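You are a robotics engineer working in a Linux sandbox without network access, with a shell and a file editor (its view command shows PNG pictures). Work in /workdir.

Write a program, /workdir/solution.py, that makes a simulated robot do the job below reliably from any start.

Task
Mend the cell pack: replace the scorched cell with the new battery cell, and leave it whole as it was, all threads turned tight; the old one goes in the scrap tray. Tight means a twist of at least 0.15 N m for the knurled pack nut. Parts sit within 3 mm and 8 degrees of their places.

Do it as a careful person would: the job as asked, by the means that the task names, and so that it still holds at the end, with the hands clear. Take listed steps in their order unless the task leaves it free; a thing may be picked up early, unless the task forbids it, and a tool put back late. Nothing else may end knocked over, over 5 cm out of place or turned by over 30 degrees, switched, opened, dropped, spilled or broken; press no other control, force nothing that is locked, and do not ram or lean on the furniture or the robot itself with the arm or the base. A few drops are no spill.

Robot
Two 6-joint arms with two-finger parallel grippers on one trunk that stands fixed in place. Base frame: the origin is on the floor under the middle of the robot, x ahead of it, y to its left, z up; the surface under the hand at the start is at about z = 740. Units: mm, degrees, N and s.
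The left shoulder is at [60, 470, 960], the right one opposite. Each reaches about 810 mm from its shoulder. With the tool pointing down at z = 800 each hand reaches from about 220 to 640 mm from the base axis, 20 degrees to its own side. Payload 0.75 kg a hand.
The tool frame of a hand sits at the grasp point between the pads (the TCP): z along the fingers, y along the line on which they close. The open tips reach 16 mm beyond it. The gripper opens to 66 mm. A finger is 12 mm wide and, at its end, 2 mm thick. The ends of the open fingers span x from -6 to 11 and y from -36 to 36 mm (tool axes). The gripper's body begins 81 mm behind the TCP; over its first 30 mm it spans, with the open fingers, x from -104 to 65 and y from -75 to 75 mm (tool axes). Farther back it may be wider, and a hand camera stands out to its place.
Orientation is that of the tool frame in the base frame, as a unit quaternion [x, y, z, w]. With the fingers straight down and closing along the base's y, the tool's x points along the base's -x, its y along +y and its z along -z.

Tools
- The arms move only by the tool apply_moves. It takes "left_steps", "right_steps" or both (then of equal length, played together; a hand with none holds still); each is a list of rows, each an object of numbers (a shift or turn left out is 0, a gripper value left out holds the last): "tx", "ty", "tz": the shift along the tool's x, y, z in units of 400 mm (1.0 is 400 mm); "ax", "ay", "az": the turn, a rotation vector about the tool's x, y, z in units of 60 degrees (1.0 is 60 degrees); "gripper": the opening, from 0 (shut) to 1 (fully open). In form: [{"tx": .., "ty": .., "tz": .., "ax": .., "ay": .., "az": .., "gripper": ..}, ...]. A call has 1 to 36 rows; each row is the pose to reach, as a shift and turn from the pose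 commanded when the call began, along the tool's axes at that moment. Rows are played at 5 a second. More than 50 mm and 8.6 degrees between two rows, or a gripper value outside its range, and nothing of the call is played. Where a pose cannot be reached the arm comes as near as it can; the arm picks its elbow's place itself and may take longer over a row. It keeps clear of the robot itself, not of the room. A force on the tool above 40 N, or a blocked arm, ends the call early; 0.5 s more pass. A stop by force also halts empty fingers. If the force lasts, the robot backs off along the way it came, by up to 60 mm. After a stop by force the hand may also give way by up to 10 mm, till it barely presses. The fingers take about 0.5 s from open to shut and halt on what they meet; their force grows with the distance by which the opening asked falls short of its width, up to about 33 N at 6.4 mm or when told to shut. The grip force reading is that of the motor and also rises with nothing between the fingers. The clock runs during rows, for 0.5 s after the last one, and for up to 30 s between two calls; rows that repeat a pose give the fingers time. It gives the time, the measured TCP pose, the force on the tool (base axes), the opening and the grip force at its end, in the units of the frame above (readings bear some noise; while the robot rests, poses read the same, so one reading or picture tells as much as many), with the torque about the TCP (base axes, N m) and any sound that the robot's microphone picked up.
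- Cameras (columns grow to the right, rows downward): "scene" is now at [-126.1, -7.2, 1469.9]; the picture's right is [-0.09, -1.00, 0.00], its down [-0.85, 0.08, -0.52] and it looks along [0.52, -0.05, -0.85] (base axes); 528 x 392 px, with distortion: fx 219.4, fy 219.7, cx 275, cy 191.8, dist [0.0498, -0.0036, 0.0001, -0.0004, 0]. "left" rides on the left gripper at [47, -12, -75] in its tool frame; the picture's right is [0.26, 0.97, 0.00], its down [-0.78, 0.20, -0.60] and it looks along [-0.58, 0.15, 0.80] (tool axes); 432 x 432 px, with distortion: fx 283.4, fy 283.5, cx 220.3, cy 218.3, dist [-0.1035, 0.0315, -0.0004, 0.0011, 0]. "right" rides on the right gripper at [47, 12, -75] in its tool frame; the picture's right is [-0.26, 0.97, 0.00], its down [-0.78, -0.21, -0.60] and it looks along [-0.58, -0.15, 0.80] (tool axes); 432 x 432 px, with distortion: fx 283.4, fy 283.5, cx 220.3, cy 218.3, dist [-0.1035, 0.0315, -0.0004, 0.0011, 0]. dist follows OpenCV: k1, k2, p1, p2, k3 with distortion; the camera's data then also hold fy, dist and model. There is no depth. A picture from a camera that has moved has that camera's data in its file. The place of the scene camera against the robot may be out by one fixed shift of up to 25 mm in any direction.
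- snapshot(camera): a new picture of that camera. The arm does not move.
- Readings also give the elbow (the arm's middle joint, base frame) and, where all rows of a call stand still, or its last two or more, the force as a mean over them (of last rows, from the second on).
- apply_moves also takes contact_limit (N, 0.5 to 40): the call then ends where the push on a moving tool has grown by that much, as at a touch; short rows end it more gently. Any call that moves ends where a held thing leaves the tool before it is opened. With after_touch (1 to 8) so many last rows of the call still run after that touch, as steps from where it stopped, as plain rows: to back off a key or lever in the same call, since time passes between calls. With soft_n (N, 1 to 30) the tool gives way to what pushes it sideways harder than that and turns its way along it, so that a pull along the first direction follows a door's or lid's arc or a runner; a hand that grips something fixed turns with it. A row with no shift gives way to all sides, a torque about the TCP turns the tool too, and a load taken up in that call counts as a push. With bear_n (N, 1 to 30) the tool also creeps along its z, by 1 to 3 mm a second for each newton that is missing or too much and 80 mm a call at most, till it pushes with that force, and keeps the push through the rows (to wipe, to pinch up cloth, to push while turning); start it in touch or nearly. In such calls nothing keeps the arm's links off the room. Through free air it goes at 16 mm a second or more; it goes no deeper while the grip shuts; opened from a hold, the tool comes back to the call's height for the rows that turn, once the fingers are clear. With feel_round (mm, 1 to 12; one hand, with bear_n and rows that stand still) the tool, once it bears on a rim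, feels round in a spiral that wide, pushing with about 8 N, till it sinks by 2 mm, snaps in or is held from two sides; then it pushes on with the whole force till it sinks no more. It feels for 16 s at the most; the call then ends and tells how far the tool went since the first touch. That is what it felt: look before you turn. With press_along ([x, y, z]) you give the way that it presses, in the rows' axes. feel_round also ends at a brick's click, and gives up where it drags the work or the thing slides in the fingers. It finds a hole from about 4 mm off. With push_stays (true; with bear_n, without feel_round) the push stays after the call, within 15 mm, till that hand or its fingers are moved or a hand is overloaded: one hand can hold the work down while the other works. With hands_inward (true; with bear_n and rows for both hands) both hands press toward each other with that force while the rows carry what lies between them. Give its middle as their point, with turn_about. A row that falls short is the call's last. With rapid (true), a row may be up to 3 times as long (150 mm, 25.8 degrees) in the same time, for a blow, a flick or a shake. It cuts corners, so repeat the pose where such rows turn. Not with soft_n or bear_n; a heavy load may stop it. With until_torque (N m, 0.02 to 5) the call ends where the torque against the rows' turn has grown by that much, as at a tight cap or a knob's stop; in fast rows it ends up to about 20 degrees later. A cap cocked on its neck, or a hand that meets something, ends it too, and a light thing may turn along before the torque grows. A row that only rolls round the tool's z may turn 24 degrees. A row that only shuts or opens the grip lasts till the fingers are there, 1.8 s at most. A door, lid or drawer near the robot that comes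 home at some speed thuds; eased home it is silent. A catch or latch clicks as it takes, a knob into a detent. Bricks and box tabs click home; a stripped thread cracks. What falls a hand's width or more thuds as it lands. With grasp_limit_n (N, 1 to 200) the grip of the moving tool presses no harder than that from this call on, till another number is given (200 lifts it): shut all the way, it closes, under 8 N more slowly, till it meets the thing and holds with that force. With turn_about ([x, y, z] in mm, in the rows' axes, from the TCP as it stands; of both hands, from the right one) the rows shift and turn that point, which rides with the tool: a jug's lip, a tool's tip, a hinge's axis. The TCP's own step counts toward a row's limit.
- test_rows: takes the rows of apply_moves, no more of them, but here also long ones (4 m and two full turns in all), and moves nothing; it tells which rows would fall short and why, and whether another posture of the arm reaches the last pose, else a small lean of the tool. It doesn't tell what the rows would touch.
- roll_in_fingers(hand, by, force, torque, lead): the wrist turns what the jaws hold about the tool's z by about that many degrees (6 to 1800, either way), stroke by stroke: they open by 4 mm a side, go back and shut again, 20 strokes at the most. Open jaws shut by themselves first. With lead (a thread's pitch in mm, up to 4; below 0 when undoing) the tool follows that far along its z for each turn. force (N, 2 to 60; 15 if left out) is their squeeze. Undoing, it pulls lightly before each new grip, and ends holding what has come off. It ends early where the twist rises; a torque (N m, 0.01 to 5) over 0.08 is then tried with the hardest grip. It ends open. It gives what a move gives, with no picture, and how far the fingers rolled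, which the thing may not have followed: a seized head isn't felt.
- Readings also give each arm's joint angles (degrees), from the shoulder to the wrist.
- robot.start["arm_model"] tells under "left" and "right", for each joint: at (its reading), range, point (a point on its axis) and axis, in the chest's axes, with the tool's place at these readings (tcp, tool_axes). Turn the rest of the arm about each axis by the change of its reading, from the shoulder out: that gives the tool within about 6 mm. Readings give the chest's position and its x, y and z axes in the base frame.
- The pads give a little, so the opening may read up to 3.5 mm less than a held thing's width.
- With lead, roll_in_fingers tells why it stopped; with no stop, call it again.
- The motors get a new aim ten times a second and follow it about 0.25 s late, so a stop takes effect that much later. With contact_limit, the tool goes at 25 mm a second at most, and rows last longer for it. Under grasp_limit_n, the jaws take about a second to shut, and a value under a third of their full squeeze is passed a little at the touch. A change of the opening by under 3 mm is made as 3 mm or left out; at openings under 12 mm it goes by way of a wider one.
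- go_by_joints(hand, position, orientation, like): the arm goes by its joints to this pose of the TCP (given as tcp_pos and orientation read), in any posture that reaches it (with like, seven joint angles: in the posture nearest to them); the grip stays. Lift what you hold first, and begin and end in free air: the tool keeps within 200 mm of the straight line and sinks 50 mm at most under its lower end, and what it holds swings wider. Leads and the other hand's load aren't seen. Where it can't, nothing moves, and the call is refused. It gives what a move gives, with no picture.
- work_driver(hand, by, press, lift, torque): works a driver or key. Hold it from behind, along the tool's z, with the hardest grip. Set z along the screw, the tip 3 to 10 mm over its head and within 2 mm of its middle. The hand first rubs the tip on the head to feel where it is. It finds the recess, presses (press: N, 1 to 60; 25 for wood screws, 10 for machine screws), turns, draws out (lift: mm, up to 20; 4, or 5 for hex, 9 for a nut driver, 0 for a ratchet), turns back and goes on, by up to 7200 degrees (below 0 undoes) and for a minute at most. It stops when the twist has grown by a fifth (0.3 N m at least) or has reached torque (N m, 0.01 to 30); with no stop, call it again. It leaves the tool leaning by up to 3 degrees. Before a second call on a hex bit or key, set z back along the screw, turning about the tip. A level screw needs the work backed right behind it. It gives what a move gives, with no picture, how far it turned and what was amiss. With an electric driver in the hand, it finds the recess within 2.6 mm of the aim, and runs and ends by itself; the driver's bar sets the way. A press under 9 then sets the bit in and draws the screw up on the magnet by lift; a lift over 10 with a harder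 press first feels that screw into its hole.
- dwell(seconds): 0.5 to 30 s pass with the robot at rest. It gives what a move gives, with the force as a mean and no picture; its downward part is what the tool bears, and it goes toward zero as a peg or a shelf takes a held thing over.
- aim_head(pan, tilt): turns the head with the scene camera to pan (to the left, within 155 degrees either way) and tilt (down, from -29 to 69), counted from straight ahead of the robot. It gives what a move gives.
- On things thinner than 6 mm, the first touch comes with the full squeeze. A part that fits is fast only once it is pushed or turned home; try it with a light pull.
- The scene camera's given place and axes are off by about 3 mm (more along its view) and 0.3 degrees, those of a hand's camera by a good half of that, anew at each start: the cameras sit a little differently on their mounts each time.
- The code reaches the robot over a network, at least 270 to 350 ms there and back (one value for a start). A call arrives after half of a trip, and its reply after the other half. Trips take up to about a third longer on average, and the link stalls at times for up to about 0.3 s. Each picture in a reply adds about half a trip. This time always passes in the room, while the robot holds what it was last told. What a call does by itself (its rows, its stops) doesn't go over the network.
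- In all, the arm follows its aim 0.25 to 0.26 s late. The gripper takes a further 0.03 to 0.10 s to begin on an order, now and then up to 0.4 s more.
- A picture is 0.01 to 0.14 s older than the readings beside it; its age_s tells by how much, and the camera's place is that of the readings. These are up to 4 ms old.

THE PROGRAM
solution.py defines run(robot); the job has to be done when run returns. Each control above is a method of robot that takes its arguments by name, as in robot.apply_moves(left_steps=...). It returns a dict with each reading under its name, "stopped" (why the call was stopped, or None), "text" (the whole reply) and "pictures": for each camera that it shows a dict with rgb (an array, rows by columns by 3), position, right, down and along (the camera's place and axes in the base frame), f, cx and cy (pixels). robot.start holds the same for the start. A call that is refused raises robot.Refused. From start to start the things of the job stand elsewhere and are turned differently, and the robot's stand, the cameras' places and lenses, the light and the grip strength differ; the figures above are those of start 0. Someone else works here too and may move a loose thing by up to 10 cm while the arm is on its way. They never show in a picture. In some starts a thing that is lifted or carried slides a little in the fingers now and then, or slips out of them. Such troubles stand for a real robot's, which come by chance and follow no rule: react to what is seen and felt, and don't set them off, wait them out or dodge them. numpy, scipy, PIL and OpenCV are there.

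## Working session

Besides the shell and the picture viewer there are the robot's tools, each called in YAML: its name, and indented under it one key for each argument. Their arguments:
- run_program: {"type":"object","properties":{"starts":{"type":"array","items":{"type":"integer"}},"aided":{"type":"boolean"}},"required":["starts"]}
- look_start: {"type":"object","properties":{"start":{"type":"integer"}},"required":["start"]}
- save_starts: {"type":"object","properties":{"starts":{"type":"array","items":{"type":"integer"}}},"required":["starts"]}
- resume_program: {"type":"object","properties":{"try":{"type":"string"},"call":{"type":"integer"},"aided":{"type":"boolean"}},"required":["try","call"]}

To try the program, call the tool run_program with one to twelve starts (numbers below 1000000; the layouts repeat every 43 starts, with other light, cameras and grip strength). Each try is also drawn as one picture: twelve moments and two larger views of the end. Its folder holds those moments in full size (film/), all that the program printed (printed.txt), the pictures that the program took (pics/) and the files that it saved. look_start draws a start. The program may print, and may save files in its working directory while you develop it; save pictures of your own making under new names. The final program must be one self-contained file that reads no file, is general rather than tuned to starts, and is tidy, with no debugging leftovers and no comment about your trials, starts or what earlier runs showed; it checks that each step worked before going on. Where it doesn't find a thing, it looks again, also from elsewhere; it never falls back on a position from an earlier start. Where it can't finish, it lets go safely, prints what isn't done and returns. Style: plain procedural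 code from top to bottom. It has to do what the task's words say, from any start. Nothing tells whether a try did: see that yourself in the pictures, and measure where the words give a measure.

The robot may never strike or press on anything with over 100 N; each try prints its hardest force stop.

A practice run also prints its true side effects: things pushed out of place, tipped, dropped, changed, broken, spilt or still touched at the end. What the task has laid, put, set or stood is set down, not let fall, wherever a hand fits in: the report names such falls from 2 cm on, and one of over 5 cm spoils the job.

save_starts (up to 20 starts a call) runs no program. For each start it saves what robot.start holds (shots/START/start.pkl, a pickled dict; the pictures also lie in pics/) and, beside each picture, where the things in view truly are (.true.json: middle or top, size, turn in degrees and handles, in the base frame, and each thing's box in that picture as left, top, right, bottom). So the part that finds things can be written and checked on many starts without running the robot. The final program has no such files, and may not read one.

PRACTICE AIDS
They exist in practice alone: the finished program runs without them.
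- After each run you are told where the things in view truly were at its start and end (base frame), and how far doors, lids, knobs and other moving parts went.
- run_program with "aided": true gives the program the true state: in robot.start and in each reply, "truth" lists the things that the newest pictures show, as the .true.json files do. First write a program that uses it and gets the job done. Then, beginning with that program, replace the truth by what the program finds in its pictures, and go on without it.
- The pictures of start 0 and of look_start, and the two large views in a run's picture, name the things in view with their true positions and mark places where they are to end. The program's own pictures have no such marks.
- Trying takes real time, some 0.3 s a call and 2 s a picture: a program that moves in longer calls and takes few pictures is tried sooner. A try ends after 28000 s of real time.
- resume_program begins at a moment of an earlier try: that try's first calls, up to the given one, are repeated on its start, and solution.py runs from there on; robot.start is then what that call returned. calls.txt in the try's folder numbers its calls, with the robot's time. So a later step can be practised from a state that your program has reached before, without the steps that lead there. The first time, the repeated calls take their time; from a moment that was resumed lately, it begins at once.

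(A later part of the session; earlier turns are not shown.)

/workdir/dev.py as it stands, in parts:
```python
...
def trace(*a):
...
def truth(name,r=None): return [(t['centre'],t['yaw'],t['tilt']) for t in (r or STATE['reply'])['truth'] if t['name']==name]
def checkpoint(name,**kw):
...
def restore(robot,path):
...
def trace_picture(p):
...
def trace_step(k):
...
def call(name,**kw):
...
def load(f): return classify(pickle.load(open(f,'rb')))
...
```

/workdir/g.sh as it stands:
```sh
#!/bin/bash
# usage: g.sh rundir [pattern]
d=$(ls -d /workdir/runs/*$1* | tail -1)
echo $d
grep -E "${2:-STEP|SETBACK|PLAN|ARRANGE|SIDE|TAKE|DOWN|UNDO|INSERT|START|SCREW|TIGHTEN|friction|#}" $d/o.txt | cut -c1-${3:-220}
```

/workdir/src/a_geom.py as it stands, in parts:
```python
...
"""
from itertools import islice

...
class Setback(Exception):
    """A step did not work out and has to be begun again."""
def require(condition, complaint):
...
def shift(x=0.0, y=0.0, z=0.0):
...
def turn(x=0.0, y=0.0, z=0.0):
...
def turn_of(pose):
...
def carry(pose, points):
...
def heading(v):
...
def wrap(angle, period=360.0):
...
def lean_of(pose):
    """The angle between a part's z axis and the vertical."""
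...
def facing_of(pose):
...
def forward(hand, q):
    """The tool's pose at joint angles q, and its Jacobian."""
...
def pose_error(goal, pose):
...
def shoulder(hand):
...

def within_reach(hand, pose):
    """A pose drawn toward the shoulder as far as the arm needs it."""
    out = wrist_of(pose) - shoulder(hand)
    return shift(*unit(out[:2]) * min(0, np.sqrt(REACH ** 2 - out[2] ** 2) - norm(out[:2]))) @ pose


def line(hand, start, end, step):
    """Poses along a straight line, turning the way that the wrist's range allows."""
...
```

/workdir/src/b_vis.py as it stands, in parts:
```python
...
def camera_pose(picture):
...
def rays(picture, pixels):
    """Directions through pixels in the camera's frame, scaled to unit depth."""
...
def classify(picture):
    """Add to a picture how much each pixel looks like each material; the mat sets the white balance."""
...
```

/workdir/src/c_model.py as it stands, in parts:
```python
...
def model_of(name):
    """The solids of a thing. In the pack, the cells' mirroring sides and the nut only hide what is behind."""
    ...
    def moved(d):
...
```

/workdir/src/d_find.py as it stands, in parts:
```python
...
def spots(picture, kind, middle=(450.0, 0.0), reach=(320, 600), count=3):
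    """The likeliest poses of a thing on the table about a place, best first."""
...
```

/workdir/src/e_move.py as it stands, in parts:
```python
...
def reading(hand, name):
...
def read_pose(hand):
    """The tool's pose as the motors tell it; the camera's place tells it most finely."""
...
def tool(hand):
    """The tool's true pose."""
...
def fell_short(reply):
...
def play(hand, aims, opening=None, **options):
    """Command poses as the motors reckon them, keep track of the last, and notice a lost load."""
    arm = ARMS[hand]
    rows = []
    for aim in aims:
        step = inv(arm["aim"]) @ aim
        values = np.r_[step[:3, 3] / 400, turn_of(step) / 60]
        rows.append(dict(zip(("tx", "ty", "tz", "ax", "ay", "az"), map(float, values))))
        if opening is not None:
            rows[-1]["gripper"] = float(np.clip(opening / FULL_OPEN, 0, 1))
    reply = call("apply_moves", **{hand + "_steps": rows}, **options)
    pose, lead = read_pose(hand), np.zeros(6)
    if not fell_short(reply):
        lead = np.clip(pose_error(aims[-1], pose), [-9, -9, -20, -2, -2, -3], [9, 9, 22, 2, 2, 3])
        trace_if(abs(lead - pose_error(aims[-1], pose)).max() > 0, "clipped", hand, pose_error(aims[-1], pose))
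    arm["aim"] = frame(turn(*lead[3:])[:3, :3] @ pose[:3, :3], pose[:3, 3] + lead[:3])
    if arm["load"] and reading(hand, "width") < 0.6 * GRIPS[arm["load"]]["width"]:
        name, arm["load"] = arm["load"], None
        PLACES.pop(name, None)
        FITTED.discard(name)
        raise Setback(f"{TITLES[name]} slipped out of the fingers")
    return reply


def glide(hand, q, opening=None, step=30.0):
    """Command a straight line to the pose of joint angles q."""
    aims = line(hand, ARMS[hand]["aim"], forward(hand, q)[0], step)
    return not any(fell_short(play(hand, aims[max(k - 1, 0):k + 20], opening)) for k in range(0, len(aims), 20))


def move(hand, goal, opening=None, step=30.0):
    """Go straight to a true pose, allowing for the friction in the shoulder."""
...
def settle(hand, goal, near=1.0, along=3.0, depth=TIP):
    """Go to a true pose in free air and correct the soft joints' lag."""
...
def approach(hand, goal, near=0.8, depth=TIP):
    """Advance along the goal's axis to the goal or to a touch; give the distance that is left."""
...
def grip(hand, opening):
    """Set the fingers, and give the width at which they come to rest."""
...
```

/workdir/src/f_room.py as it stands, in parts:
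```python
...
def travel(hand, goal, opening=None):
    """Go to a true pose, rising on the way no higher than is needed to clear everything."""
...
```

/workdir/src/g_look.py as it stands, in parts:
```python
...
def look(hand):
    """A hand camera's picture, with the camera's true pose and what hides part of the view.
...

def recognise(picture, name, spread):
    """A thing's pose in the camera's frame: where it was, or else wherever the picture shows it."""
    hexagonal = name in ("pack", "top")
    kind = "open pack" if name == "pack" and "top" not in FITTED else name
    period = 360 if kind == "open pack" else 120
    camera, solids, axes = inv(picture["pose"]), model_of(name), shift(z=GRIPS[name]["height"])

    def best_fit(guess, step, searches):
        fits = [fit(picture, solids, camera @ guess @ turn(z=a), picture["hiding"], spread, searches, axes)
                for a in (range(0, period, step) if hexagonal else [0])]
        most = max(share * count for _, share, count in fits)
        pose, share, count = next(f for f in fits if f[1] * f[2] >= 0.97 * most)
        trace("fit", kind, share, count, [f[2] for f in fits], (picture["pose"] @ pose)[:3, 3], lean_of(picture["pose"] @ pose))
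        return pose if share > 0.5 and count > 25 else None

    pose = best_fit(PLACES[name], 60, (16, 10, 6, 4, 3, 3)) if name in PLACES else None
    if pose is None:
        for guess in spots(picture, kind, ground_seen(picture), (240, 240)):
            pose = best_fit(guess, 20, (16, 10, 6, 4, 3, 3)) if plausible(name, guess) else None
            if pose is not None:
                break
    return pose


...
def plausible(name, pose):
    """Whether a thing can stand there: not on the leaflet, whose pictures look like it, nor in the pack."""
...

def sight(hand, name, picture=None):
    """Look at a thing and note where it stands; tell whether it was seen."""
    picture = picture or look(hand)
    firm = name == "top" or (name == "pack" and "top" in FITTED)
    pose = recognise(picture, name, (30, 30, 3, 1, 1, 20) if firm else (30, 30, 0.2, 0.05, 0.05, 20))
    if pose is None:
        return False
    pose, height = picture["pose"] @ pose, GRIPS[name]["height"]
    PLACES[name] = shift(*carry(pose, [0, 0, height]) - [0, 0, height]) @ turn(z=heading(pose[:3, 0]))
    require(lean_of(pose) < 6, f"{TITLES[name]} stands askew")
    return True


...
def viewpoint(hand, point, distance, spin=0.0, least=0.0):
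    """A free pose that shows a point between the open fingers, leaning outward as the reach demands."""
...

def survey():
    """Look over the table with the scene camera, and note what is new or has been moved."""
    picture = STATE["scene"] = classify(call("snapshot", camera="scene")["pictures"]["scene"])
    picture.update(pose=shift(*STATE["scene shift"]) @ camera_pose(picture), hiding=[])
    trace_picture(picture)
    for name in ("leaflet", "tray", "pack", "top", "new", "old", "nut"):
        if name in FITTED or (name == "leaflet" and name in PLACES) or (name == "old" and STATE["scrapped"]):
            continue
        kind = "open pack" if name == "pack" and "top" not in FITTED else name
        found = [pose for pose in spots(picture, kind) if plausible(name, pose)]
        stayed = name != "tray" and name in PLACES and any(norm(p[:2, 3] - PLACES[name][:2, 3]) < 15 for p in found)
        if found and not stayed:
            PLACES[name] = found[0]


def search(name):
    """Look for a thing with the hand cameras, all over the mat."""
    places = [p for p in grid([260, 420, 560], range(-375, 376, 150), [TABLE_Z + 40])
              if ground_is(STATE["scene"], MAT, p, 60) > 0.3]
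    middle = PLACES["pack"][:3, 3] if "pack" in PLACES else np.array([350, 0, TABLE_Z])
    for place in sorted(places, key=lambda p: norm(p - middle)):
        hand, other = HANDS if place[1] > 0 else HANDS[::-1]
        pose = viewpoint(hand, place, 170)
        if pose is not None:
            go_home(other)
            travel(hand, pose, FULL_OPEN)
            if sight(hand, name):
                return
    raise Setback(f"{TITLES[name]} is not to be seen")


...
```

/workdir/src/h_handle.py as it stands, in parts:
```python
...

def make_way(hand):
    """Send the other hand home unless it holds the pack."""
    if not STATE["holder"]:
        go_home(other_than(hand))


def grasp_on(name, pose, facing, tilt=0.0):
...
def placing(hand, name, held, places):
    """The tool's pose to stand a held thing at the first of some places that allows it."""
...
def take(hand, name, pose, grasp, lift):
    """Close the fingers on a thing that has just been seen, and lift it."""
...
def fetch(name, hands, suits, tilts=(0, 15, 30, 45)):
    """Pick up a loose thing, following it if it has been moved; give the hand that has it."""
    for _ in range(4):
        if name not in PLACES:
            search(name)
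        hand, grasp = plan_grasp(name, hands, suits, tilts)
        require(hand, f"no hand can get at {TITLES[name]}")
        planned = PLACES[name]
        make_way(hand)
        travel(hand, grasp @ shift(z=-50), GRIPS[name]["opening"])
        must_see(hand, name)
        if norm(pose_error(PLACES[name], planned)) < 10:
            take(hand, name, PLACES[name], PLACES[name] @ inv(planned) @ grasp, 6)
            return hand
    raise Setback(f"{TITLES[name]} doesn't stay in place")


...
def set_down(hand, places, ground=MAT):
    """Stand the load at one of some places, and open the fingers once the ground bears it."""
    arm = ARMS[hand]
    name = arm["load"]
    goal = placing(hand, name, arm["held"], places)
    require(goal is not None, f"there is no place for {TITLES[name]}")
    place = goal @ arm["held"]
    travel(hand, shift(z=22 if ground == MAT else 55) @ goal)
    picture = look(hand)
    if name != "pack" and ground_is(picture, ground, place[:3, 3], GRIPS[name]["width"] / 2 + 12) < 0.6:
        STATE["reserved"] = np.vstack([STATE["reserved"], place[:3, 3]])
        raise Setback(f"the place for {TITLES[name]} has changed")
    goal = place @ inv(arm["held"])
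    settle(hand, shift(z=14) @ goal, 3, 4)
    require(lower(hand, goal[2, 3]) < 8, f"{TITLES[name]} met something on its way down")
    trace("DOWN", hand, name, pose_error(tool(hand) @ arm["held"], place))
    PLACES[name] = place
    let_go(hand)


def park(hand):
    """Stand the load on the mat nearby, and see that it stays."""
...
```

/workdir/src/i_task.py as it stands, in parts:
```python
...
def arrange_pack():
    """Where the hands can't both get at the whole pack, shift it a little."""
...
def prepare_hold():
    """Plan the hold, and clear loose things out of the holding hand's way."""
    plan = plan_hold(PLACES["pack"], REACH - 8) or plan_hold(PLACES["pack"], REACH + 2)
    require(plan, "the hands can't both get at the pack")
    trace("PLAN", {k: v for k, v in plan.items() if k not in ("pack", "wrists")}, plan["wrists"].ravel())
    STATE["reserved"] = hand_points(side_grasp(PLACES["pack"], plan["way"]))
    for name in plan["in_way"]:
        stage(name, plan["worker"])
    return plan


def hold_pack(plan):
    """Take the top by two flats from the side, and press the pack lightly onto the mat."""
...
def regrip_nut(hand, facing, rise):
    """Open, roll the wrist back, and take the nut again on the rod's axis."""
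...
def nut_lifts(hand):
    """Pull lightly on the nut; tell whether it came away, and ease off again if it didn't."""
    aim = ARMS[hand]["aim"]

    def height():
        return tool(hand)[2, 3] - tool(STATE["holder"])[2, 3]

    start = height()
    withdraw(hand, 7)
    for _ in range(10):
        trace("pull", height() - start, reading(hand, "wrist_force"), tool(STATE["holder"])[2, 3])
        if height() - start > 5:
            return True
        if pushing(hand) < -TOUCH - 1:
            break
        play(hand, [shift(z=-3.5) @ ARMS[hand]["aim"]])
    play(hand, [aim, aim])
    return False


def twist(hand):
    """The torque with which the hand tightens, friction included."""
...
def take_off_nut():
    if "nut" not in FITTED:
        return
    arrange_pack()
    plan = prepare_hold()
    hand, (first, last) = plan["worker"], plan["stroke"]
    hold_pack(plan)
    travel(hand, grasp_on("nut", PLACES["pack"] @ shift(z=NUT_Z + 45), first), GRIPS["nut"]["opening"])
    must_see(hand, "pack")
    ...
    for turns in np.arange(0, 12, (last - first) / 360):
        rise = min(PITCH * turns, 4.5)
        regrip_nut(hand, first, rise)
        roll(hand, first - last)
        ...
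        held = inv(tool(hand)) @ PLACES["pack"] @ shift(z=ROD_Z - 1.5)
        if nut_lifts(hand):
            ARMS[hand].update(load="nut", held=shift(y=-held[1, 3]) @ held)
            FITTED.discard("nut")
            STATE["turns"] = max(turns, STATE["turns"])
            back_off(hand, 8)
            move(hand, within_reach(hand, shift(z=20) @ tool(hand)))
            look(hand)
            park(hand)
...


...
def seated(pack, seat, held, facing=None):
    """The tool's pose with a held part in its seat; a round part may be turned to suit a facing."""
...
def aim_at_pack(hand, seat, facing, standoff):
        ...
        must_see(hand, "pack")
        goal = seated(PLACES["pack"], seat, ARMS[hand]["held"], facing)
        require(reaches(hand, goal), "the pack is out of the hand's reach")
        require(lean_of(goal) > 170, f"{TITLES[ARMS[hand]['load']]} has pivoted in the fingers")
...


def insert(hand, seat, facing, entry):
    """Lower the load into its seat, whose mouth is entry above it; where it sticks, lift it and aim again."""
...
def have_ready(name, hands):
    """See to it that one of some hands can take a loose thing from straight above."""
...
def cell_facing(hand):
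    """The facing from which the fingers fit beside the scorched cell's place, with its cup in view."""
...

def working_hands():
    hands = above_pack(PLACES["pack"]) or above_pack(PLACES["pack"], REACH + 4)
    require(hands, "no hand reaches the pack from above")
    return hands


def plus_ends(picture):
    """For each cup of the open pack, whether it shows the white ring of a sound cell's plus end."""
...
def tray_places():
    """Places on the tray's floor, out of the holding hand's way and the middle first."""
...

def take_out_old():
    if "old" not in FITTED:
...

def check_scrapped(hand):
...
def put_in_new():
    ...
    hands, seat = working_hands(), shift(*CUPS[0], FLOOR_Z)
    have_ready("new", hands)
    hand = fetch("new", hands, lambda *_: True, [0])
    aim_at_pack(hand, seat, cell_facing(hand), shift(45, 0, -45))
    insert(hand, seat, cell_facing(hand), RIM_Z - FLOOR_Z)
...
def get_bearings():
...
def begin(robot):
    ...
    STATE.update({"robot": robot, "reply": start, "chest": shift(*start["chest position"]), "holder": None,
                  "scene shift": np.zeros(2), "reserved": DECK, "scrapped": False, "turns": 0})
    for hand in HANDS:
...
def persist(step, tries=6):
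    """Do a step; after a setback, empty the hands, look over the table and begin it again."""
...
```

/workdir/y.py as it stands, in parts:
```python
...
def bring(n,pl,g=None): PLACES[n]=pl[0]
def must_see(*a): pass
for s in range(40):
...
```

View /workdir/pics/a.png

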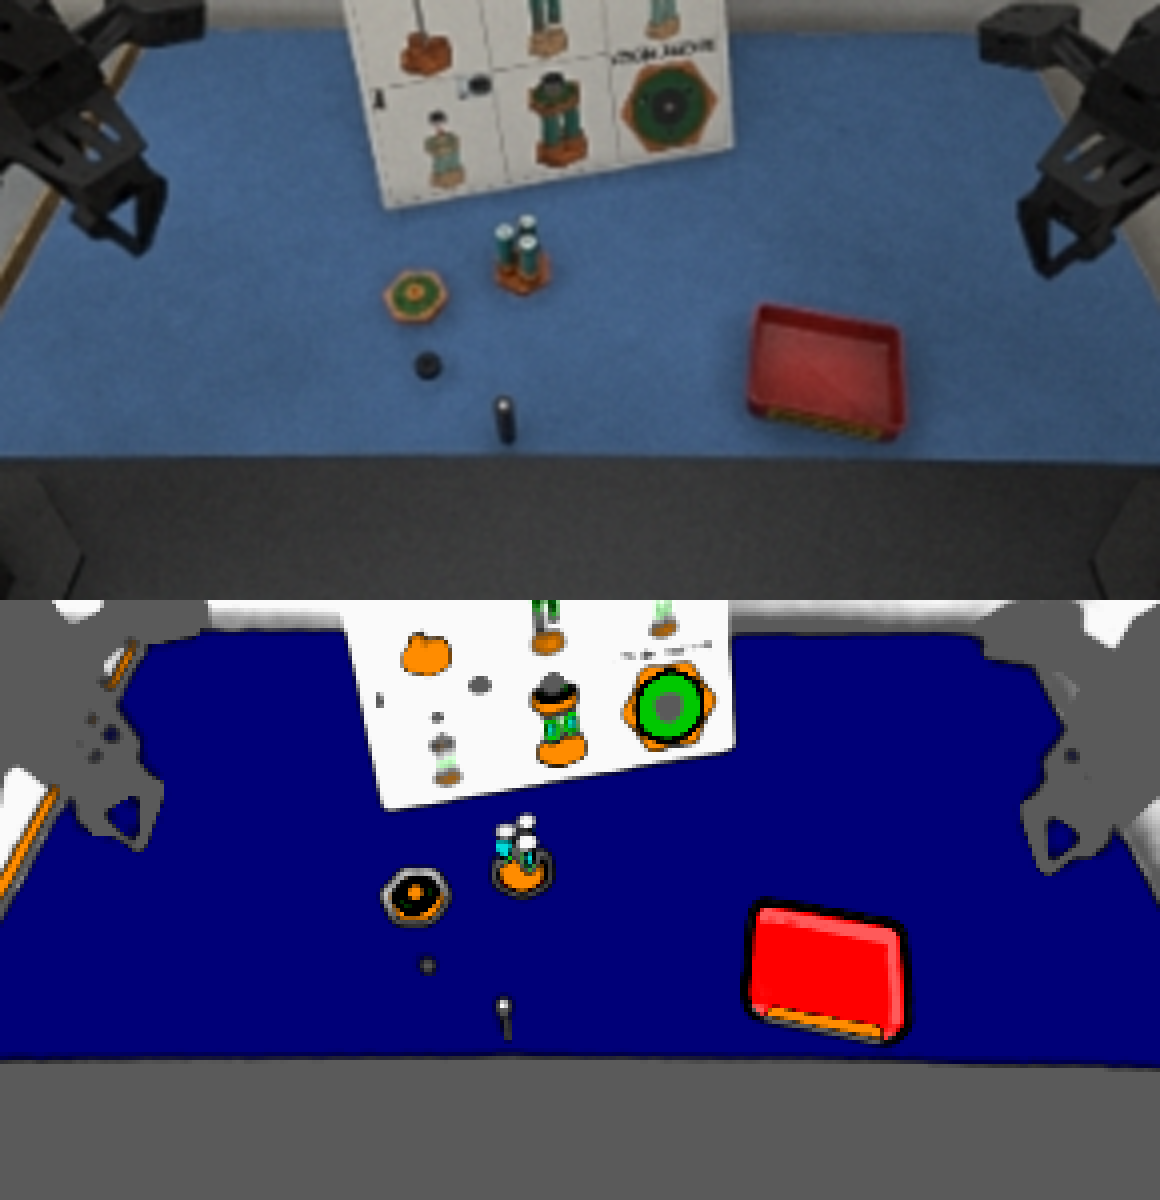

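```bash
cd /workdir; cat > ed.py <<'E'
import glob
def sub(old,new,count=1):
    hits=[f for f in glob.glob('/workdir/src/*.py') if old in open(f).read()]
    assert len(hits)==1,(len(hits),old[:80])
    s=open(hits[0]).read(); assert count==0 or s.count(old)==count,(s.count(old),old[:80])
    open(hits[0],'w').write(s.replace(old,new))
def put(name,text):
    """replace top-level function name by text (empty deletes)"""
    import re
    hits=[f for f in glob.glob('/workdir/src/*.py') if re.search(r'^def %s\('%name,open(f).read(),re.M)]
    assert len(hits)==1,(hits,name)
    s=open(hits[0]).read()
    m=re.search(r'^def %s\(.*?(?=^\S(?<!\))|\Z)'%name,s[:],re.M|re.S)
    start=m.start(); rest=re.search(r'\n\n\n(?=\S)|\n*\Z',s[start:]); end=start+rest.end()
    open(hits[0],'w').write(s[:start]+(text.strip('\n')+'\n\n\n' if text.strip() else '')+s[end:])
E
cat > x.py <<'E'
from ed import *
sub("play(hand, [shift(z=-3.5) @ ARMS[hand][\"aim\"]])","play(hand, [shift(z=3.5) @ ARMS[hand][\"aim\"]])")
put("recognise",'''
def recognise(picture, name, spread):
    """A thing's pose in the camera's frame: where it was, or else wherever the picture shows it."""
    kind = "open pack" if name == "pack" and "top" not in FITTED else name
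    camera, solids, axes = inv(picture["pose"]), model_of(name), shift(z=GRIPS[name]["height"])
    turned = heading(PLACES[name][:3, 0]) if name in PLACES else 0

    def best_fit(guess, turns):
        fits = [fit(picture, solids, camera @ guess @ turn(z=a), picture["hiding"], spread, (16, 10, 6, 4, 3, 3), axes)
                for a in (turns if name in ("pack", "top") else [0])]
        most = max(share * count for _, share, count in fits)
        pose, share, count = next(f for f in fits if f[1] * f[2] >= 0.95 * most)
        trace("fit", kind, share, count, [f[2] for f in fits], (picture["pose"] @ pose)[:3, 3], lean_of(picture["pose"] @ pose))
        return pose if share > 0.5 and count > 20 else None

    pose = best_fit(PLACES[name], (0, 60)) if name in PLACES else None
    if pose is None:
        for guess in spots(picture, kind, ground_seen(picture), (240, 240)):
            pose = best_fit(guess @ turn(z=turned), (0, -20, 20, -40, 40, 60)) if plausible(name, guess) else None
            if pose is not None:
                break
    return pose
''')
put("survey",'''
def survey():
    """Look over the table with the scene camera, and note what is new or has been moved."""
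    picture = STATE["scene"] = classify(call("snapshot", camera="scene")["pictures"]["scene"])
    picture.update(pose=shift(*STATE["scene shift"]) @ camera_pose(picture), hiding=[])
    trace_picture(picture)
    wanted = {"leaflet": "leaflet" not in PLACES, "tray": True, "pack": "top" in FITTED, "new": "new" not in FITTED}
    for name in filter(wanted.get, wanted):
        found = [pose for pose in spots(picture, name) if plausible(name, pose)]
        stayed = name != "tray" and name in PLACES and any(norm(p[:2, 3] - PLACES[name][:2, 3]) < 15 for p in found)
        if found and not stayed:
            PLACES[name] = found[0]


def strays():
    """The places where the scene camera saw something small on the mat that is not accounted for."""
    picture = STATE["scene"]
    _, _, sizes, middles = cv2.connectedComponentsWithStats((picture["like"][..., MAT] < 0.7).astype(np.uint8))
    places = meet_level(picture, middles, TABLE_Z + 20)[(sizes[:, 4] > 5) & (sizes[:, 4] < 900)]
    return [p for p in places if all(norm(p[:2] - known[:2, 3]) < 25 for known in PLACES.values())]
''')
put("ground_seen",'''
def meet_level(picture, pixels, z):
    """Where the rays through pixels meet a level."""
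    place, ways = picture["pose"][:3, 3], rays(picture, pixels) @ picture["pose"][:3, :3].T
    return place + ways * (place[2] - z) / np.maximum(-ways[:, 2:], 0.3)


def ground_seen(picture):
    return meet_level(picture, [[picture["cx"], picture["cy"]]], TABLE_Z)[0, :2]
''')
sub("    for place in sorted(places, key=lambda p: norm(p - middle)):\n","    for place in strays() + sorted(places, key=lambda p: norm(p - middle)):\n")
put("take_out_old",'''
def find_cup(hand):
    """Look into the open pack, and turn its frame so that the first cup is the one without a sound cell."""
    locate("pack")
    make_way(hand)
    pose = viewpoint(hand, carry(PLACES["pack"], [0, 0, TOP_Z]), 70)
    require(pose is not None, "no hand can get a view of the pack")
    travel(hand, pose, FULL_OPEN)
    picture = must_see(hand, "pack")
    sound = plus_ends(picture)
    require(sum(sound) == 2, "the scorched cell's cup can't be told from the others")
    PLACES["pack"] = PLACES["pack"] @ turn(z=120 * sound.index(False))


def take_out_old():
    if "old" not in FITTED:
        return
    hand = min(working_hands(), key=lambda hand: norm(PLACES["tray"][:3, 3] - shoulder(hand)))
    find_cup(hand)
    planned, seat = PLACES["pack"], shift(*CUPS[0], FLOOR_Z)
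    travel(hand, grasp_on("old", planned @ seat, cell_facing(hand)) @ shift(z=-58), GRIPS["old"]["opening"])
    must_see(hand, "pack")
    require(norm(pose_error(PLACES["pack"], planned)) < 15, "the pack is not where it was")
    cell = PLACES["pack"] @ seat
    take(hand, "old", cell, grasp_on("old", cell, cell_facing(hand)), RIM_Z - FLOOR_Z + 10)
    move(hand, within_reach(hand, tool(hand) @ shift(45, 0, -15)), step=15)
    if placing(hand, "old", ARMS[hand]["held"], tray_places()) is None:
        park(hand)
    else:
        set_down(hand, tray_places(), RED)
        check_scrapped(hand)
''')
put("must_see",'''
def locate(name):
    if name not in PLACES:
        search(name)


def must_see(hand, name):
    """Note where a thing stands, looking again from higher up if it is not in view; give the picture."""
    for rise in (0, 90):
        if rise:
            move(hand, within_reach(hand, shift(z=rise) @ tool(hand)))
        picture = look(hand)
        if sight(hand, name, picture):
            return picture
    PLACES.pop(name, None)
    raise Setback(f"{TITLES[name]} is not where it was")
''')
sub("""        if name not in PLACES:
            search(name)
        hand, grasp""","""        locate(name)
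        hand, grasp""")
sub("""    if name not in PLACES:
        search(name)
    if not plan_grasp""","""    locate(name)
    if not plan_grasp""")
sub("""def working_hands():
""","""def working_hands():
    locate("pack")
""")
sub("""    locate("pack")
    make_way(hand)
    pose = viewpoint""","""    make_way(hand)
    pose = viewpoint""")
sub("""    have_ready("new", hands)
""","""    have_ready("new", hands)
    find_cup(hands[0])
""")
sub("""        goal = seated(PLACES["pack"], seat, ARMS[hand]["held"], facing)
""","""        require(abs(pose_error(PLACES["pack"], planned)[5]) < 25, "the pack has been turned")
        goal = seated(PLACES["pack"], seat, ARMS[hand]["held"], facing)
""")
sub("""        if nut_lifts(hand):
            ARMS[hand].update""","""        STATE["undone"] += (last - first) / 360
        if STATE["undone"] > 4 and nut_lifts(hand):
            ARMS[hand].update""")
sub("""            STATE["turns"] = max(turns, STATE["turns"])
""","")
sub('"turns": 0}','"undone": 0}')
sub("""        rise = min(PITCH * turns, 4.5)
        regrip_nut(hand, first, rise)""","""        regrip_nut(hand, first, min(PITCH * STATE["undone"], 4.5))""")
E
python3 x.py; cat > solution.py <<'E'
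import sys; sys.path.insert(0,'/workdir'); exec(open('/workdir/dev.py').read())
def run(robot):
    restore(robot,'/workdir/runs/033_start25/s6.pkl')
    PLACES['nut']=shift(300,158,740); PLACES['old']=shift(233,75,740)
    for j in range(6,9):
        trace_step(j)
        if not persist(STEPS[j][0],1): return
E
```

```text
(no output)
```

resume_program:
  try: "033_start25"
  call: 549
  aided: true

```text
start 25: the program ran to its end; ended at 1178 s after 242 calls; force stops 0; side effects: none; picture: runs/034_start25/film.png
truly, at the start (base frame, mm): cell pack base middle [417.0, 67.0, 787.0], turned -56.0 degrees; battery cell middle [431.0, 60.0, 780.0], turned -56.0 degrees; battery cell middle [416.0, 82.0, 780.0], turned -56.0 degrees; battery cell middle [389.0, 168.0, 772.0], turned -89.0 degrees; cell pack top middle [417.0, 67.0, 817.0], turned -56.0 degrees; knurled pack nut middle [417.0, 67.0, 834.0], turned -56.0 degrees; scorched cell middle [404.0, 58.0, 780.0], turned -56.0 degrees; scrap top [296.0, -229.0, 744.0], turned -101.0 degrees; scrap tray middle [296.0, -229.0, 757.0], turned -101.0 degrees; leaflet middle [647.0, 48.0, 873.0], turned -76.0 degrees
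truly, at the end (base frame, mm): cell pack base middle [421.0, 71.0, 787.0], turned -58.0 degrees; battery cell middle [408.0, 62.0, 780.0], turned -10.0 degrees; cell pack top middle [421.0, 71.0, 817.0], turned -176.0 degrees; knurled pack nut middle [421.0, 71.0, 834.0], turned 131.0 degrees; scorched cell middle [290.0, -218.0, 776.0], turned -83.0 degrees; scrap top [296.0, -229.0, 744.0], turned -101.0 degrees; scrap tray middle [296.0, -229.0, 757.0], turned -101.0 degrees
the nut took a twist of 0.35 N m
```

```bash
cd /workdir; ./g.sh 034_start25 "STEP|SETBACK|SIDE|TAKE|DOWN|START|SCREW|TIGHTEN|friction|#|pull|load|regrip" 150; ls runs/034_start25 | grep -v pic
```

```text
/workdir/runs/034_start25
783.6 STEP 6 screw the nut tight {'leaflet': (540, 34, 740, -76), 'tray': (290, -215, 740, 78), 'pack': (419, 69, 740, 94), 'nut': (300, 158, 740, 0),
795.3 SIDE [ 0.42  0.46 -0.62  0.    0.   -0.33] [ 50.4  33.3 107.4 -29.  -23.1  22.4]
826.9 TAKE left nut 24.3 [-0.2   0.52  7.72]
836.5 load nut 0.97 37 [-0.75  0.35 17.99] [-0.21  0.27]
854.9 START -2.49 [  -0.18    0.49   -3.08   -0.73   -0.91 -159.45] 6.1 0.02
856.5 pull 0.23 [-5.1, 5.0, -5.6] 824.35
857.6 pull 0.48 [-6.1, 6.3, -7.8] 824.35
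858.7 pull 0.22 [-5.2, 6.7, -9.9] 825.25
864.9 regrip 0.79 [421.49  72.11 740.1 ] 0.47 94.41
879.6 SCREW 0.0 0.05 0.0 0.3 24.6 None
883.6 regrip 0.8 [420.84  73.86 740.47] 0.63 93.86
890.7 SCREW 0.44 0.0 -0.02 2.8 24.9 None
894.9 regrip 0.82 [420.9   73.66 740.42] 0.57 93.84
902.2 SCREW 0.89 0.03 0.0 0.0 24.3 None
906.2 regrip 0.77 [420.9   74.   740.27] 0.55 93.69
912.4 SCREW 1.33 0.06 -0.04 0.1 24.3 None
916.4 regrip 0.81 [420.51  73.93 740.38] 0.56 93.88
927.8 SCREW 1.78 0.02 -0.01 0.2 24.9 None
931.8 regrip 0.79 [418.56  74.85 740.64] 0.71 93.88
941.0 SCREW 2.22 0.0 -0.03 0.6 24.6 None
944.9 regrip 0.77 [418.44  74.81 740.43] 0.77 94.26
952.0 SCREW 2.67 0.01 -0.01 -0.4 24.3 None
956.1 regrip 0.77 [417.36  75.09 740.59] 1.02 94.29
965.5 SCREW 3.11 0.02 0.01 2.2 24.6 None
969.8 regrip 0.72 [417.45  75.36 740.67] 0.97 94.2
975.8 SCREW 3.56 0.05 -0.05 0.0 24.6 None
979.8 regrip 0.74 [417.03  75.48 740.42] 1.09 94.19
987.1 SCREW 4.0 0.0 -0.04 0.2 24.0 None
991.0 regrip 0.75 [417.16  75.38 740.53] 1.13 94.21
998.2 SCREW 4.44 0.01 -0.02 0.8 24.6 None
1002.1 regrip 0.74 [417.16  75.79 740.55] 1.02 94.19
1008.1 SCREW 4.89 0.07 -0.02 0.0 24.9 None
1011.9 regrip 0.74 [417.29  76.   740.15] 0.8 93.81
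1017.9 SCREW 5.33 0.08 -0.07 1.2 24.3 None
1021.9 regrip 0.74 [417.35  75.81 739.94] 0.89 93.89
1031.9 SCREW 5.78 0.19 -0.13 -1.0 24.0 None
1035.6 regrip 0.8 [417.88  75.26 739.66] 0.78 94.28
1048.0 TIGHTEN [0.07 0.14 0.15 0.13 0.14 0.09] -0.12
1051.3 friction 0.01
1054.2 regrip 0.82 [417.99  74.81 739.92] 0.69 94.17
1068.6 TIGHTEN [0.03 0.17 0.18 0.33 0.25 0.26] -0.16
1072.1 friction 0.0
1075.0 regrip 0.79 [417.93  75.23 739.63] 0.72 94.11
1088.6 TIGHTEN [0.22 0.16 0.15 0.37 0.31 0.25] -0.15
1092.0 friction 0.02
1118.0 STEP 7 put the scorched cell in the scrap tray {'leaflet': (540, 34, 740, -76), 'tray': (290, -215, 740, 78), 'pack': (417, 75, 739, 94), 'old'
1138.7 TAKE right old 16.5 [2.76 0.34 5.39]
1148.4 load old 0.14 10 [ 1.57 -0.   60.9 ] [1.42 0.12]
1148.4 load old 0.52 11 [-14.34  -0.18  59.19] [16.39  0.13]
1154.7 DOWN right old [ 1.16  0.39  0.24  0.26 -0.01  0.04]
1166.2 STEP 8 bring the hands clear {'leaflet': (540, 34, 740, -76), 'tray': (290, -215, 740, 78), 'pack': (417, 75, 739, 94)}
calls.txt
film
film.png
o.txt
printed.txt
s6.pkl
s7.pkl
s8.pkl
solution.py
```

```bash
cd /workdir; cat > tr.py <<'E'
import sys,glob,pickle
for f in sorted(glob.glob(sys.argv[1]+'/p*.pic')):
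    p=pickle.load(open(f,'rb')); t=p['meta']['truth'] or []
    print(f[-8:-4],' | '.join(f"{x['name'].split()[-1]} {x.get('centre')} {x['yaw']} t{x.get('tilt')}" for x in t if any(k in x['name'] for k in sys.argv[2:])))
E
python3 tr.py runs/034_start25 nut base top; python3 -c "
import pickle,glob
p=pickle.load(open(sorted(glob.glob('/workdir/runs/034_start25/p*.pic'))[-5],'rb'));print([t for t in p['meta']['truth'] if 'nut' in t['name']])"
```

```text
0555 base [422.0, 66.0, 787.0] -57.0 t0 | top [423.0, 66.0, 817.0] -177.0 t0 | nut [304.0, 154.0, 747.0] -95.0 t0
0568 base [423.0, 67.0, 787.0] -56.0 t0 | top [423.0, 68.0, 817.0] -177.0 t1 | nut [304.0, 154.0, 747.0] -95.0 t0
0570 base [423.0, 67.0, 787.0] -56.0 t0 | top [423.0, 68.0, 817.0] -177.0 t1 | nut [304.0, 154.0, 747.0] -95.0 t0
0583 base [424.0, 68.0, 787.0] -56.0 t0 | top [424.0, 69.0, 817.0] -177.0 t1 | nut [424.0, 66.0, 882.0] 35.0 t1
0603 base [425.0, 68.0, 787.0] -57.0 t0 | top [425.0, 69.0, 817.0] -177.0 t1 | nut [425.0, 68.0, 838.0] -126.0 t0
0616 base [424.0, 70.0, 787.0] -60.0 t0 | top [424.0, 69.0, 817.0] -177.0 t1 | nut [424.0, 70.0, 838.0] 75.0 t0
0622 base [424.0, 70.0, 787.0] -60.0 t0 | top [424.0, 69.0, 817.0] -177.0 t1 | nut [424.0, 70.0, 838.0] -84.0 t0
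0628 base [424.0, 70.0, 787.0] -60.0 t0 | top [423.0, 70.0, 817.0] -177.0 t1 | nut [424.0, 70.0, 837.0] 115.0 t0
0633 base [424.0, 70.0, 787.0] -60.0 t0 | top [423.0, 70.0, 817.0] -177.0 t1 | nut [424.0, 70.0, 837.0] -42.0 t0
0643 base [422.0, 71.0, 787.0] -61.0 t0 | top [422.0, 71.0, 817.0] -176.0 t1 | nut [422.0, 71.0, 837.0] 159.0 t0
0651 base [422.0, 71.0, 787.0] -61.0 t0 | top [422.0, 71.0, 817.0] -176.0 t1 | nut [422.0, 71.0, 836.0] -1.0 t0
0657 base [421.0, 71.0, 787.0] -61.0 t0 | top [421.0, 71.0, 817.0] -176.0 t1 | nut [421.0, 71.0, 836.0] -160.0 t0
0665 base [421.0, 71.0, 787.0] -61.0 t0 | top [421.0, 71.0, 817.0] -176.0 t0 | nut [421.0, 71.0, 835.0] 41.0 t0
0670 base [421.0, 71.0, 787.0] -62.0 t0 | top [421.0, 71.0, 817.0] -176.0 t0 | nut [421.0, 71.0, 835.0] -119.0 t0
0676 base [421.0, 71.0, 787.0] -62.0 t0 | top [421.0, 71.0, 817.0] -176.0 t0 | nut [421.0, 71.0, 835.0] 82.0 t0
0682 base [421.0, 72.0, 787.0] -61.0 t0 | top [421.0, 71.0, 817.0] -176.0 t0 | nut [421.0, 72.0, 834.0] -76.0 t0
0687 base [421.0, 72.0, 787.0] -60.0 t0 | top [420.0, 71.0, 817.0] -176.0 t0 | nut [421.0, 72.0, 834.0] 125.0 t0
0692 base [421.0, 72.0, 787.0] -59.0 t0 | top [421.0, 71.0, 817.0] -176.0 t0 | nut [420.0, 72.0, 834.0] -35.0 t0
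0698 base [421.0, 71.0, 787.0] -58.0 t0 | top [421.0, 71.0, 816.0] -176.0 t0 | nut [421.0, 71.0, 833.0] 172.0 t0
0710 base [421.0, 71.0, 787.0] -58.0 t0 | top [421.0, 71.0, 816.0] -176.0 t0 | nut [421.0, 71.0, 833.0] 140.0 t0
0724 base [421.0, 71.0, 787.0] -58.0 t0 | top [421.0, 71.0, 816.0] -176.0 t0 | nut [421.0, 71.0, 833.0] 129.0 t0
0752 base [421.0, 71.0, 787.0] -58.0 t0 | top [421.0, 71.0, 817.0] -176.0 t1 | nut [421.0, 71.0, 834.0] 131.0 t1
0770 base [421.0, 71.0, 787.0] -58.0 t0 | top [421.0, 71.0, 817.0] -176.0 t1 | nut [421.0, 71.0, 834.0] 131.0 t1
0784 base [421.0, 71.0, 787.0] -58.0 t0 | top [421.0, 71.0, 817.0] -176.0 t1 | nut [421.0, 71.0, 834.0] 131.0 t1
[{'name': 'knurled pack nut', 'centre': [421.0, 71.0, 833.0], 'size': [26.0, 26.0, 14.0], 'yaw': 140.0, 'tilt': 0, 'foot_top_z': [826.0, 840.0]}]
```

```bash
cd /workdir; cat > solution.py <<'E'
import sys; sys.path.insert(0,'/workdir'); exec(open('/workdir/dev.py').read())
def rel():
    n=truth('knurled pack nut'); b=truth('cell pack base'); t=truth('cell pack top')
    return (wrap(n[0][1]-b[0][1]) if n and b else None, wrap(t[0][1]-b[0][1]) if t and b else None)
def run(robot):
    begin(robot); get_bearings(); arrange_pack(); plan=prepare_hold()
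    hand,(first,last)=plan['worker'],plan['stroke']; hold_pack(plan); mid=(first+last)/2
    travel(hand, grasp_on("nut", PLACES["pack"] @ shift(z=NUT_Z + 45), mid), GRIPS["nut"]["opening"])
    must_see(hand, "pack")
    settle(hand, grasp_on("nut", PLACES["pack"] @ shift(z=NUT_Z + 24), mid), 1.5)
    approach(hand, grasp_on("nut", PLACES["pack"] @ shift(z=NUT_Z + 1), mid), 1.5)
    checkpoint('t',plan=plan)
    def steps(a,n):
        for k in range(n):
            play(hand,[ARMS[hand]['aim']@turn(z=a)]*4)
            trace('T',a,rel(),'facing',facing_of(tool(hand)),'lag',turn_of(inv(read_pose(hand))@ARMS[hand]['aim'])[2],'tw',twist(hand),twist(STATE['holder']),'w',reading(hand,'width'),reading(hand,'gripper_force'))
    regrip_nut(hand,mid,0); steps(-3,8); steps(-8,4)
    regrip_nut(hand,last,0); steps(8,4); steps(3,22)
    grip(hand,38); steps(3,3)
    regrip_nut(hand,last,0); steps(3,10)
    grip(hand,38); steps(3,1)
    regrip_nut(hand,mid,0); steps(-2,12)
E
```

```text
(no output)
```

run_program:
  starts: [1,10]
  aided: true

```text
start 1: the program crashed; ended at 70 s after 41 calls; force stops 0; side effects: none; picture: runs/035_start1/film.png
truly, at the start (base frame, mm): cell pack base middle [332.0, -8.0, 787.0], turned -92.0 degrees; battery cell middle [339.0, -22.0, 780.0], turned -92.0 degrees; battery cell middle [338.0, 161.0, 772.0], turned -91.0 degrees; cell pack top middle [332.0, -8.0, 817.0], turned -92.0 degrees; knurled pack nut middle [332.0, -8.0, 834.0], turned -92.0 degrees; scorched cell middle [316.0, -8.0, 780.0], turned -92.0 degrees; scrap top [382.0, -201.0, 744.0], turned -50.0 degrees; scrap tray middle [382.0, -201.0, 757.0], turned -50.0 degrees; leaflet middle [626.0, -51.0, 873.0], turned -97.0 degrees
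truly, at the end (base frame, mm): cell pack base middle [332.0, -8.0, 787.0], turned -92.0 degrees; battery cell middle [338.0, 161.0, 772.0], turned -91.0 degrees; cell pack top middle [332.0, -8.0, 817.0], turned -92.0 degrees; knurled pack nut middle [332.0, -8.0, 834.0], turned -92.0 degrees; scorched cell middle [316.0, -8.0, 780.0], turned -92.0 degrees; scrap top [382.0, -201.0, 744.0], turned -50.0 degrees; leaflet middle [626.0, -51.0, 873.0], turned -97.0 degrees; scrap tray middle [382.0, -201.0, 757.0], turned -50.0 degrees
Traceback (most recent call last):
  File "solution.py", line 6, in run
    begin(robot); get_bearings(); arrange_pack(); plan=prepare_hold()
                                                       ~~~~~~~~~~~~^^
  File "/workdir/src/i_task.py", line 80, in prepare_hold
    stage(name, plan["worker"])
    ~~~~~^^^^^^^^^^^^^^^^^^^^^^
  File "/workdir/src/h_handle.py", line 165, in stage
    must_see(bring(name, sorted(places, key=lambda p: norm(p[:3, 3] - PLACES[name][:3, 3]))), name)
             ~~~~~^^^^^^^^^^^^^^^^^^^^^^^^^^^^^^^^^^^^^^^^^^^^^^^^^^^^^^^^^^^^^^^^^^^^^^^^^^
  File "/workdir/src/h_handle.py", line 156, in bring
    hand = fetch(name, hands, lambda hand, held: placing(hand, name, held, places) is not None)
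  File "/workdir/src/h_handle.py", line 117, in fetch
    raise Setback(f"{TITLES[name]} doesn't stay in place")
<run_path>.Setback: the new cell doesn't stay in place

start 10: the program crashed; ended at 22 s after 12 calls; force stops 0; side effects: none; picture: runs/035_start10/film.png
truly, at the start (base frame, mm): cell pack base middle [461.0, -108.0, 787.0], turned -121.0 degrees; battery cell middle [460.0, -123.0, 780.0], turned -121.0 degrees; battery cell middle [376.0, -144.0, 772.0], turned 104.0 degrees; cell pack top middle [460.0, -108.0, 817.0], turned -121.0 degrees; knurled pack nut middle [461.0, -108.0, 834.0], turned -121.0 degrees; scorched cell middle [447.0, -100.0, 780.0], turned -121.0 degrees; scrap top [347.0, -280.0, 744.0], turned -87.0 degrees; scrap tray middle [347.0, -280.0, 757.0], turned -87.0 degrees; leaflet middle [671.0, -80.0, 873.0], turned -96.0 degrees
truly, at the end (base frame, mm): cell pack base middle [461.0, -108.0, 787.0], turned -121.0 degrees; battery cell middle [460.0, -123.0, 780.0], turned -121.0 degrees; battery cell middle [474.0, -100.0, 780.0], turned -121.0 degrees; battery cell middle [376.0, -144.0, 772.0], turned 104.0 degrees; cell pack top middle [460.0, -108.0, 817.0], turned -121.0 degrees; knurled pack nut middle [461.0, -108.0, 834.0], turned -121.0 degrees; scorched cell middle [447.0, -100.0, 780.0], turned -121.0 degrees; scrap top [347.0, -280.0, 744.0], turned -87.0 degrees; leaflet middle [671.0, -80.0, 873.0], turned -96.0 degrees; scrap tray middle [347.0, -280.0, 757.0], turned -87.0 degrees
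Traceback (most recent call last):
  File "solution.py", line 6, in run
    begin(robot); get_bearings(); arrange_pack(); plan=prepare_hold()
                  ~~~~~~~~~~~~^^
  File "/workdir/src/i_task.py", line 431, in get_bearings
    calibrate_arm(hand)
    ~~~~~~~~~~~~~^^^^^^
  File "/workdir/src/g_look.py", line 214, in calibrate_arm
    travel(hand, pose, FULL_OPEN)
    ~~~~~~^^^^^^^^^^^^^^^^^^^^^^^
  File "/workdir/src/f_room.py", line 71, in travel
    require(norm(lack(hand, stop)) < 25, f"the {hand} arm was stopped on its way")
    ~~~~~~~^^^^^^^^^^^^^^^^^^^^^^^^^^^^^^^^^^^^^^^^^^^^^^^^^^^^^^^^^^^^^^^^^^^^^^^
  File "/workdir/src/a_geom.py", line 39, in require
    raise Setback(complaint)
<run_path>.Setback: the left arm was stopped on its way
```

```bash
cd /workdir; paste <(grep " T " runs/035_start1/o.txt | cut -d' ' -f3- | sed 's/np.float64//g;s/facing //;s/lag //') <(grep " T " runs/035_start10/o.txt | cut -d' ' -f4-| sed 's/np.float64//g;s/facing //;s/lag //')
```

```text
(no output)
```

```bash
cd /workdir; tail -12 runs/035_start1/o.txt | cut -c1-200; grep -v spot runs/035_start10/o.txt | tail -12 | cut -c1-400; tail -4 runs/035_start10/calls.txt | cut -c1-300
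```

```text
58.0 spot pack 331.21 -7.82 0.0 0.78
58.0 spot new 336.81 156.0 0.0 0.96
58.0 ARRANGE [0. 0. 0. 0. 0. 0.]
58.0 PLAN {'cost': np.float64(15.308647053147894), 'worker': 'right', 'holder': 'left', 'way': np.float64(266.8558697472895), 'stroke': (np.float64(-100.46976127365562), np.float64(29.53023872634438))
63.7 pic 35
63.7 fit new 0.99 97 [97] [338.9  161.73 740.  ] 0.0
65.4 pic 37
65.4 fit new 0.96 101 [101] [339.11 162.01 740.  ] 0.0
67.1 pic 39
67.1 fit new 0.94 101 [101] [339.11 161.72 740.  ] 0.0
68.8 pic 41
68.8 fit new 0.77 85 [85] [339.27 161.83 740.  ] 0.01
0.0 mount left [-1.17 -0.12 -0.03] 0.97
0.0 mount right [-0.62  1.02  1.36] 0.96
7.0 pic 5
13.9 pic 8
13.9 mount left [-1.16 -0.15  0.05] 0.89
13.9 fit pack 0.93 224 [214, 224] [455.01 -98.51 733.6 ] 2.98
13.9 calibrate left [ 0.01 -0.12 -0.09 -2.03 -1.84 -0.36 -0.   -0.   -0.   19.48 -2.99 -0.23] 0.01
19.2 pic 11
19.2 fit pack 0.94 220 [220, 200] [ 474.41 -101.43  740.27] 0.36
19.2 calibrate left [-0.   -0.1  -0.07 -1.67 -1.88 -0.33 -0.    0.   -0.   -1.45 -1.17  0.05] 0.01
21.8   # 12 apply_moves None ['left hand out of reach, approached as far as the arm can: row 3 (row 3: the arm is stretched; short by 2.0 mm and 3.0 degrees)']
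9 17.7 s apply_moves
10 19.2 s apply_moves
11 19.7 s snapshot
12 21.8 s apply_moves
```

```bash
cd /workdir; grep -h -o "out of reach.*" runs/*/o.txt runs/*/printed.txt 2>/dev/null | cut -c1-230 | sort | uniq | awk 'NR%3==0' | head -12; grep -n fell_short src/*.py
```

```text
out of reach, approached as far as the arm can: row 11 (row 11: joint 2 at its end (1 is at the shoulder); short by 3.0 mm and 2.0 degrees)', 'stops so far: 1, the hardest at 46 N']
out of reach, approached as far as the arm can: row 3 (row 3: joint 6 at its end (1 is at the shoulder); short by 1.0 mm and 11.0 degrees)']
out of reach, approached as far as the arm can: row 3 (row 3: the arm would meet the robot's body; short by 10.0 mm and 6.0 degrees)
src/e_move.py:53:def fell_short(reply):
src/e_move.py:69:    if not fell_short(reply):
src/e_move.py:84:    return not any(fell_short(play(hand, aims[max(k - 1, 0):k + 20], opening)) for k in range(0, len(aims), 20))
src/e_move.py:116:    going = not fell_short(play(hand, aims))
```

```bash
cd /workdir; grep -h -o "out of reach.*" runs/*/o.txt runs/*/printed.txt 2>/dev/null | cut -c48-130 | sort | uniq | head -12
cat > x.py <<'E'
from ed import *
put("fell_short",'')
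sub("from itertools import islice","import re\nfrom itertools import islice")
sub("""    pose, lead = read_pose(hand), np.zeros(6)
    if not fell_short(reply):""","""    reply["arrived"] = not (reply["stopped"] or re.search(rf"out of reach[^(]*\\b{len(rows)} \\(", reply["text"]))
    pose, lead = read_pose(hand), np.zeros(6)
    if reply["arrived"]:""")
sub("""    aims = line(hand, ARMS[hand]["aim"], forward(hand, q)[0], step)
    return not any(fell_short(play(hand, aims[max(k - 1, 0):k + 20], opening)) for k in range(0, len(aims), 20))""",
"""    aims = [within_reach(hand, aim, REACH + 7) for aim in line(hand, ARMS[hand]["aim"], forward(hand, q)[0], step)]
    return all(play(hand, aims[max(k - 1, 0):k + 20], opening)["arrived"] for k in range(0, len(aims), 20))""")
sub("going = not fell_short(play(hand, aims))",'going = play(hand, aims)["arrived"]')
sub("def within_reach(hand, pose):","def within_reach(hand, pose, limit=REACH):")
sub("np.sqrt(REACH ** 2 - out[2] ** 2)","np.sqrt(limit ** 2 - out[2] ** 2)")
sub("""    PLACES[name] = shift(*carry(pose, [0, 0, height]) - [0, 0, height]) @ turn(z=heading(pose[:3, 0]))
""","""    PLACES[name] = shift(*carry(pose, [0, 0, height]) - [0, 0, height]) @ bearing(name, pose)
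""")
sub("""def sight(hand""","""def bearing(name, pose):
    \"\"\"A thing's turn about the vertical; a round thing has none.\"\"\"
    return turn(z=heading(pose[:3, 0]) * (name in ("pack", "top")))


def sight(hand""")
sub("""    PLACES[name] = place
""","""    PLACES[name] = shift(*place[:3, 3]) @ bearing(name, place)
""")
sub('''{k: v for k, v in plan.items() if k not in ("pack", "wrists")}, plan["wrists"].ravel()''','''plan["cost"], plan["worker"], plan["way"], *plan["stroke"], plan["in_way"], plan["free"], plan["wrists"].ravel().round()''')
E
python3 x.py
```

```text
 row 1 (row 1: joint 6 at its end (1 is at the shoulder); short by 1.0 mm and 9.0 d
 row 11 (row 11: joint 2 at its end (1 is at the shoulder); short by 3.0 mm and 2.0
 row 3 (row 3: joint 2 at its end (1 is at the shoulder); short by 21.0 mm and 5.0 
 row 3 (row 3: joint 6 at its end (1 is at the shoulder); short by 1.0 mm and 10.0 
 row 3 (row 3: joint 6 at its end (1 is at the shoulder); short by 1.0 mm and 11.0 
 row 3 (row 3: joint 6 at its end (1 is at the shoulder); short by 2.0 mm and 11.0 
 row 3 (row 3: the arm is stretched; short by 2.0 mm and 3.0 degrees)']
 row 3 (row 3: the arm would meet the robot's body; short by 10.0 mm and 6.0 degree
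 row 6 (row 6: joint 2 at its end (1 is at the shoulder); short by 9.0 mm and 3.0 d
, 'right_tcp_pos', 'right_orientation', 'right_wrist_force', 'right_moment', 'right
```

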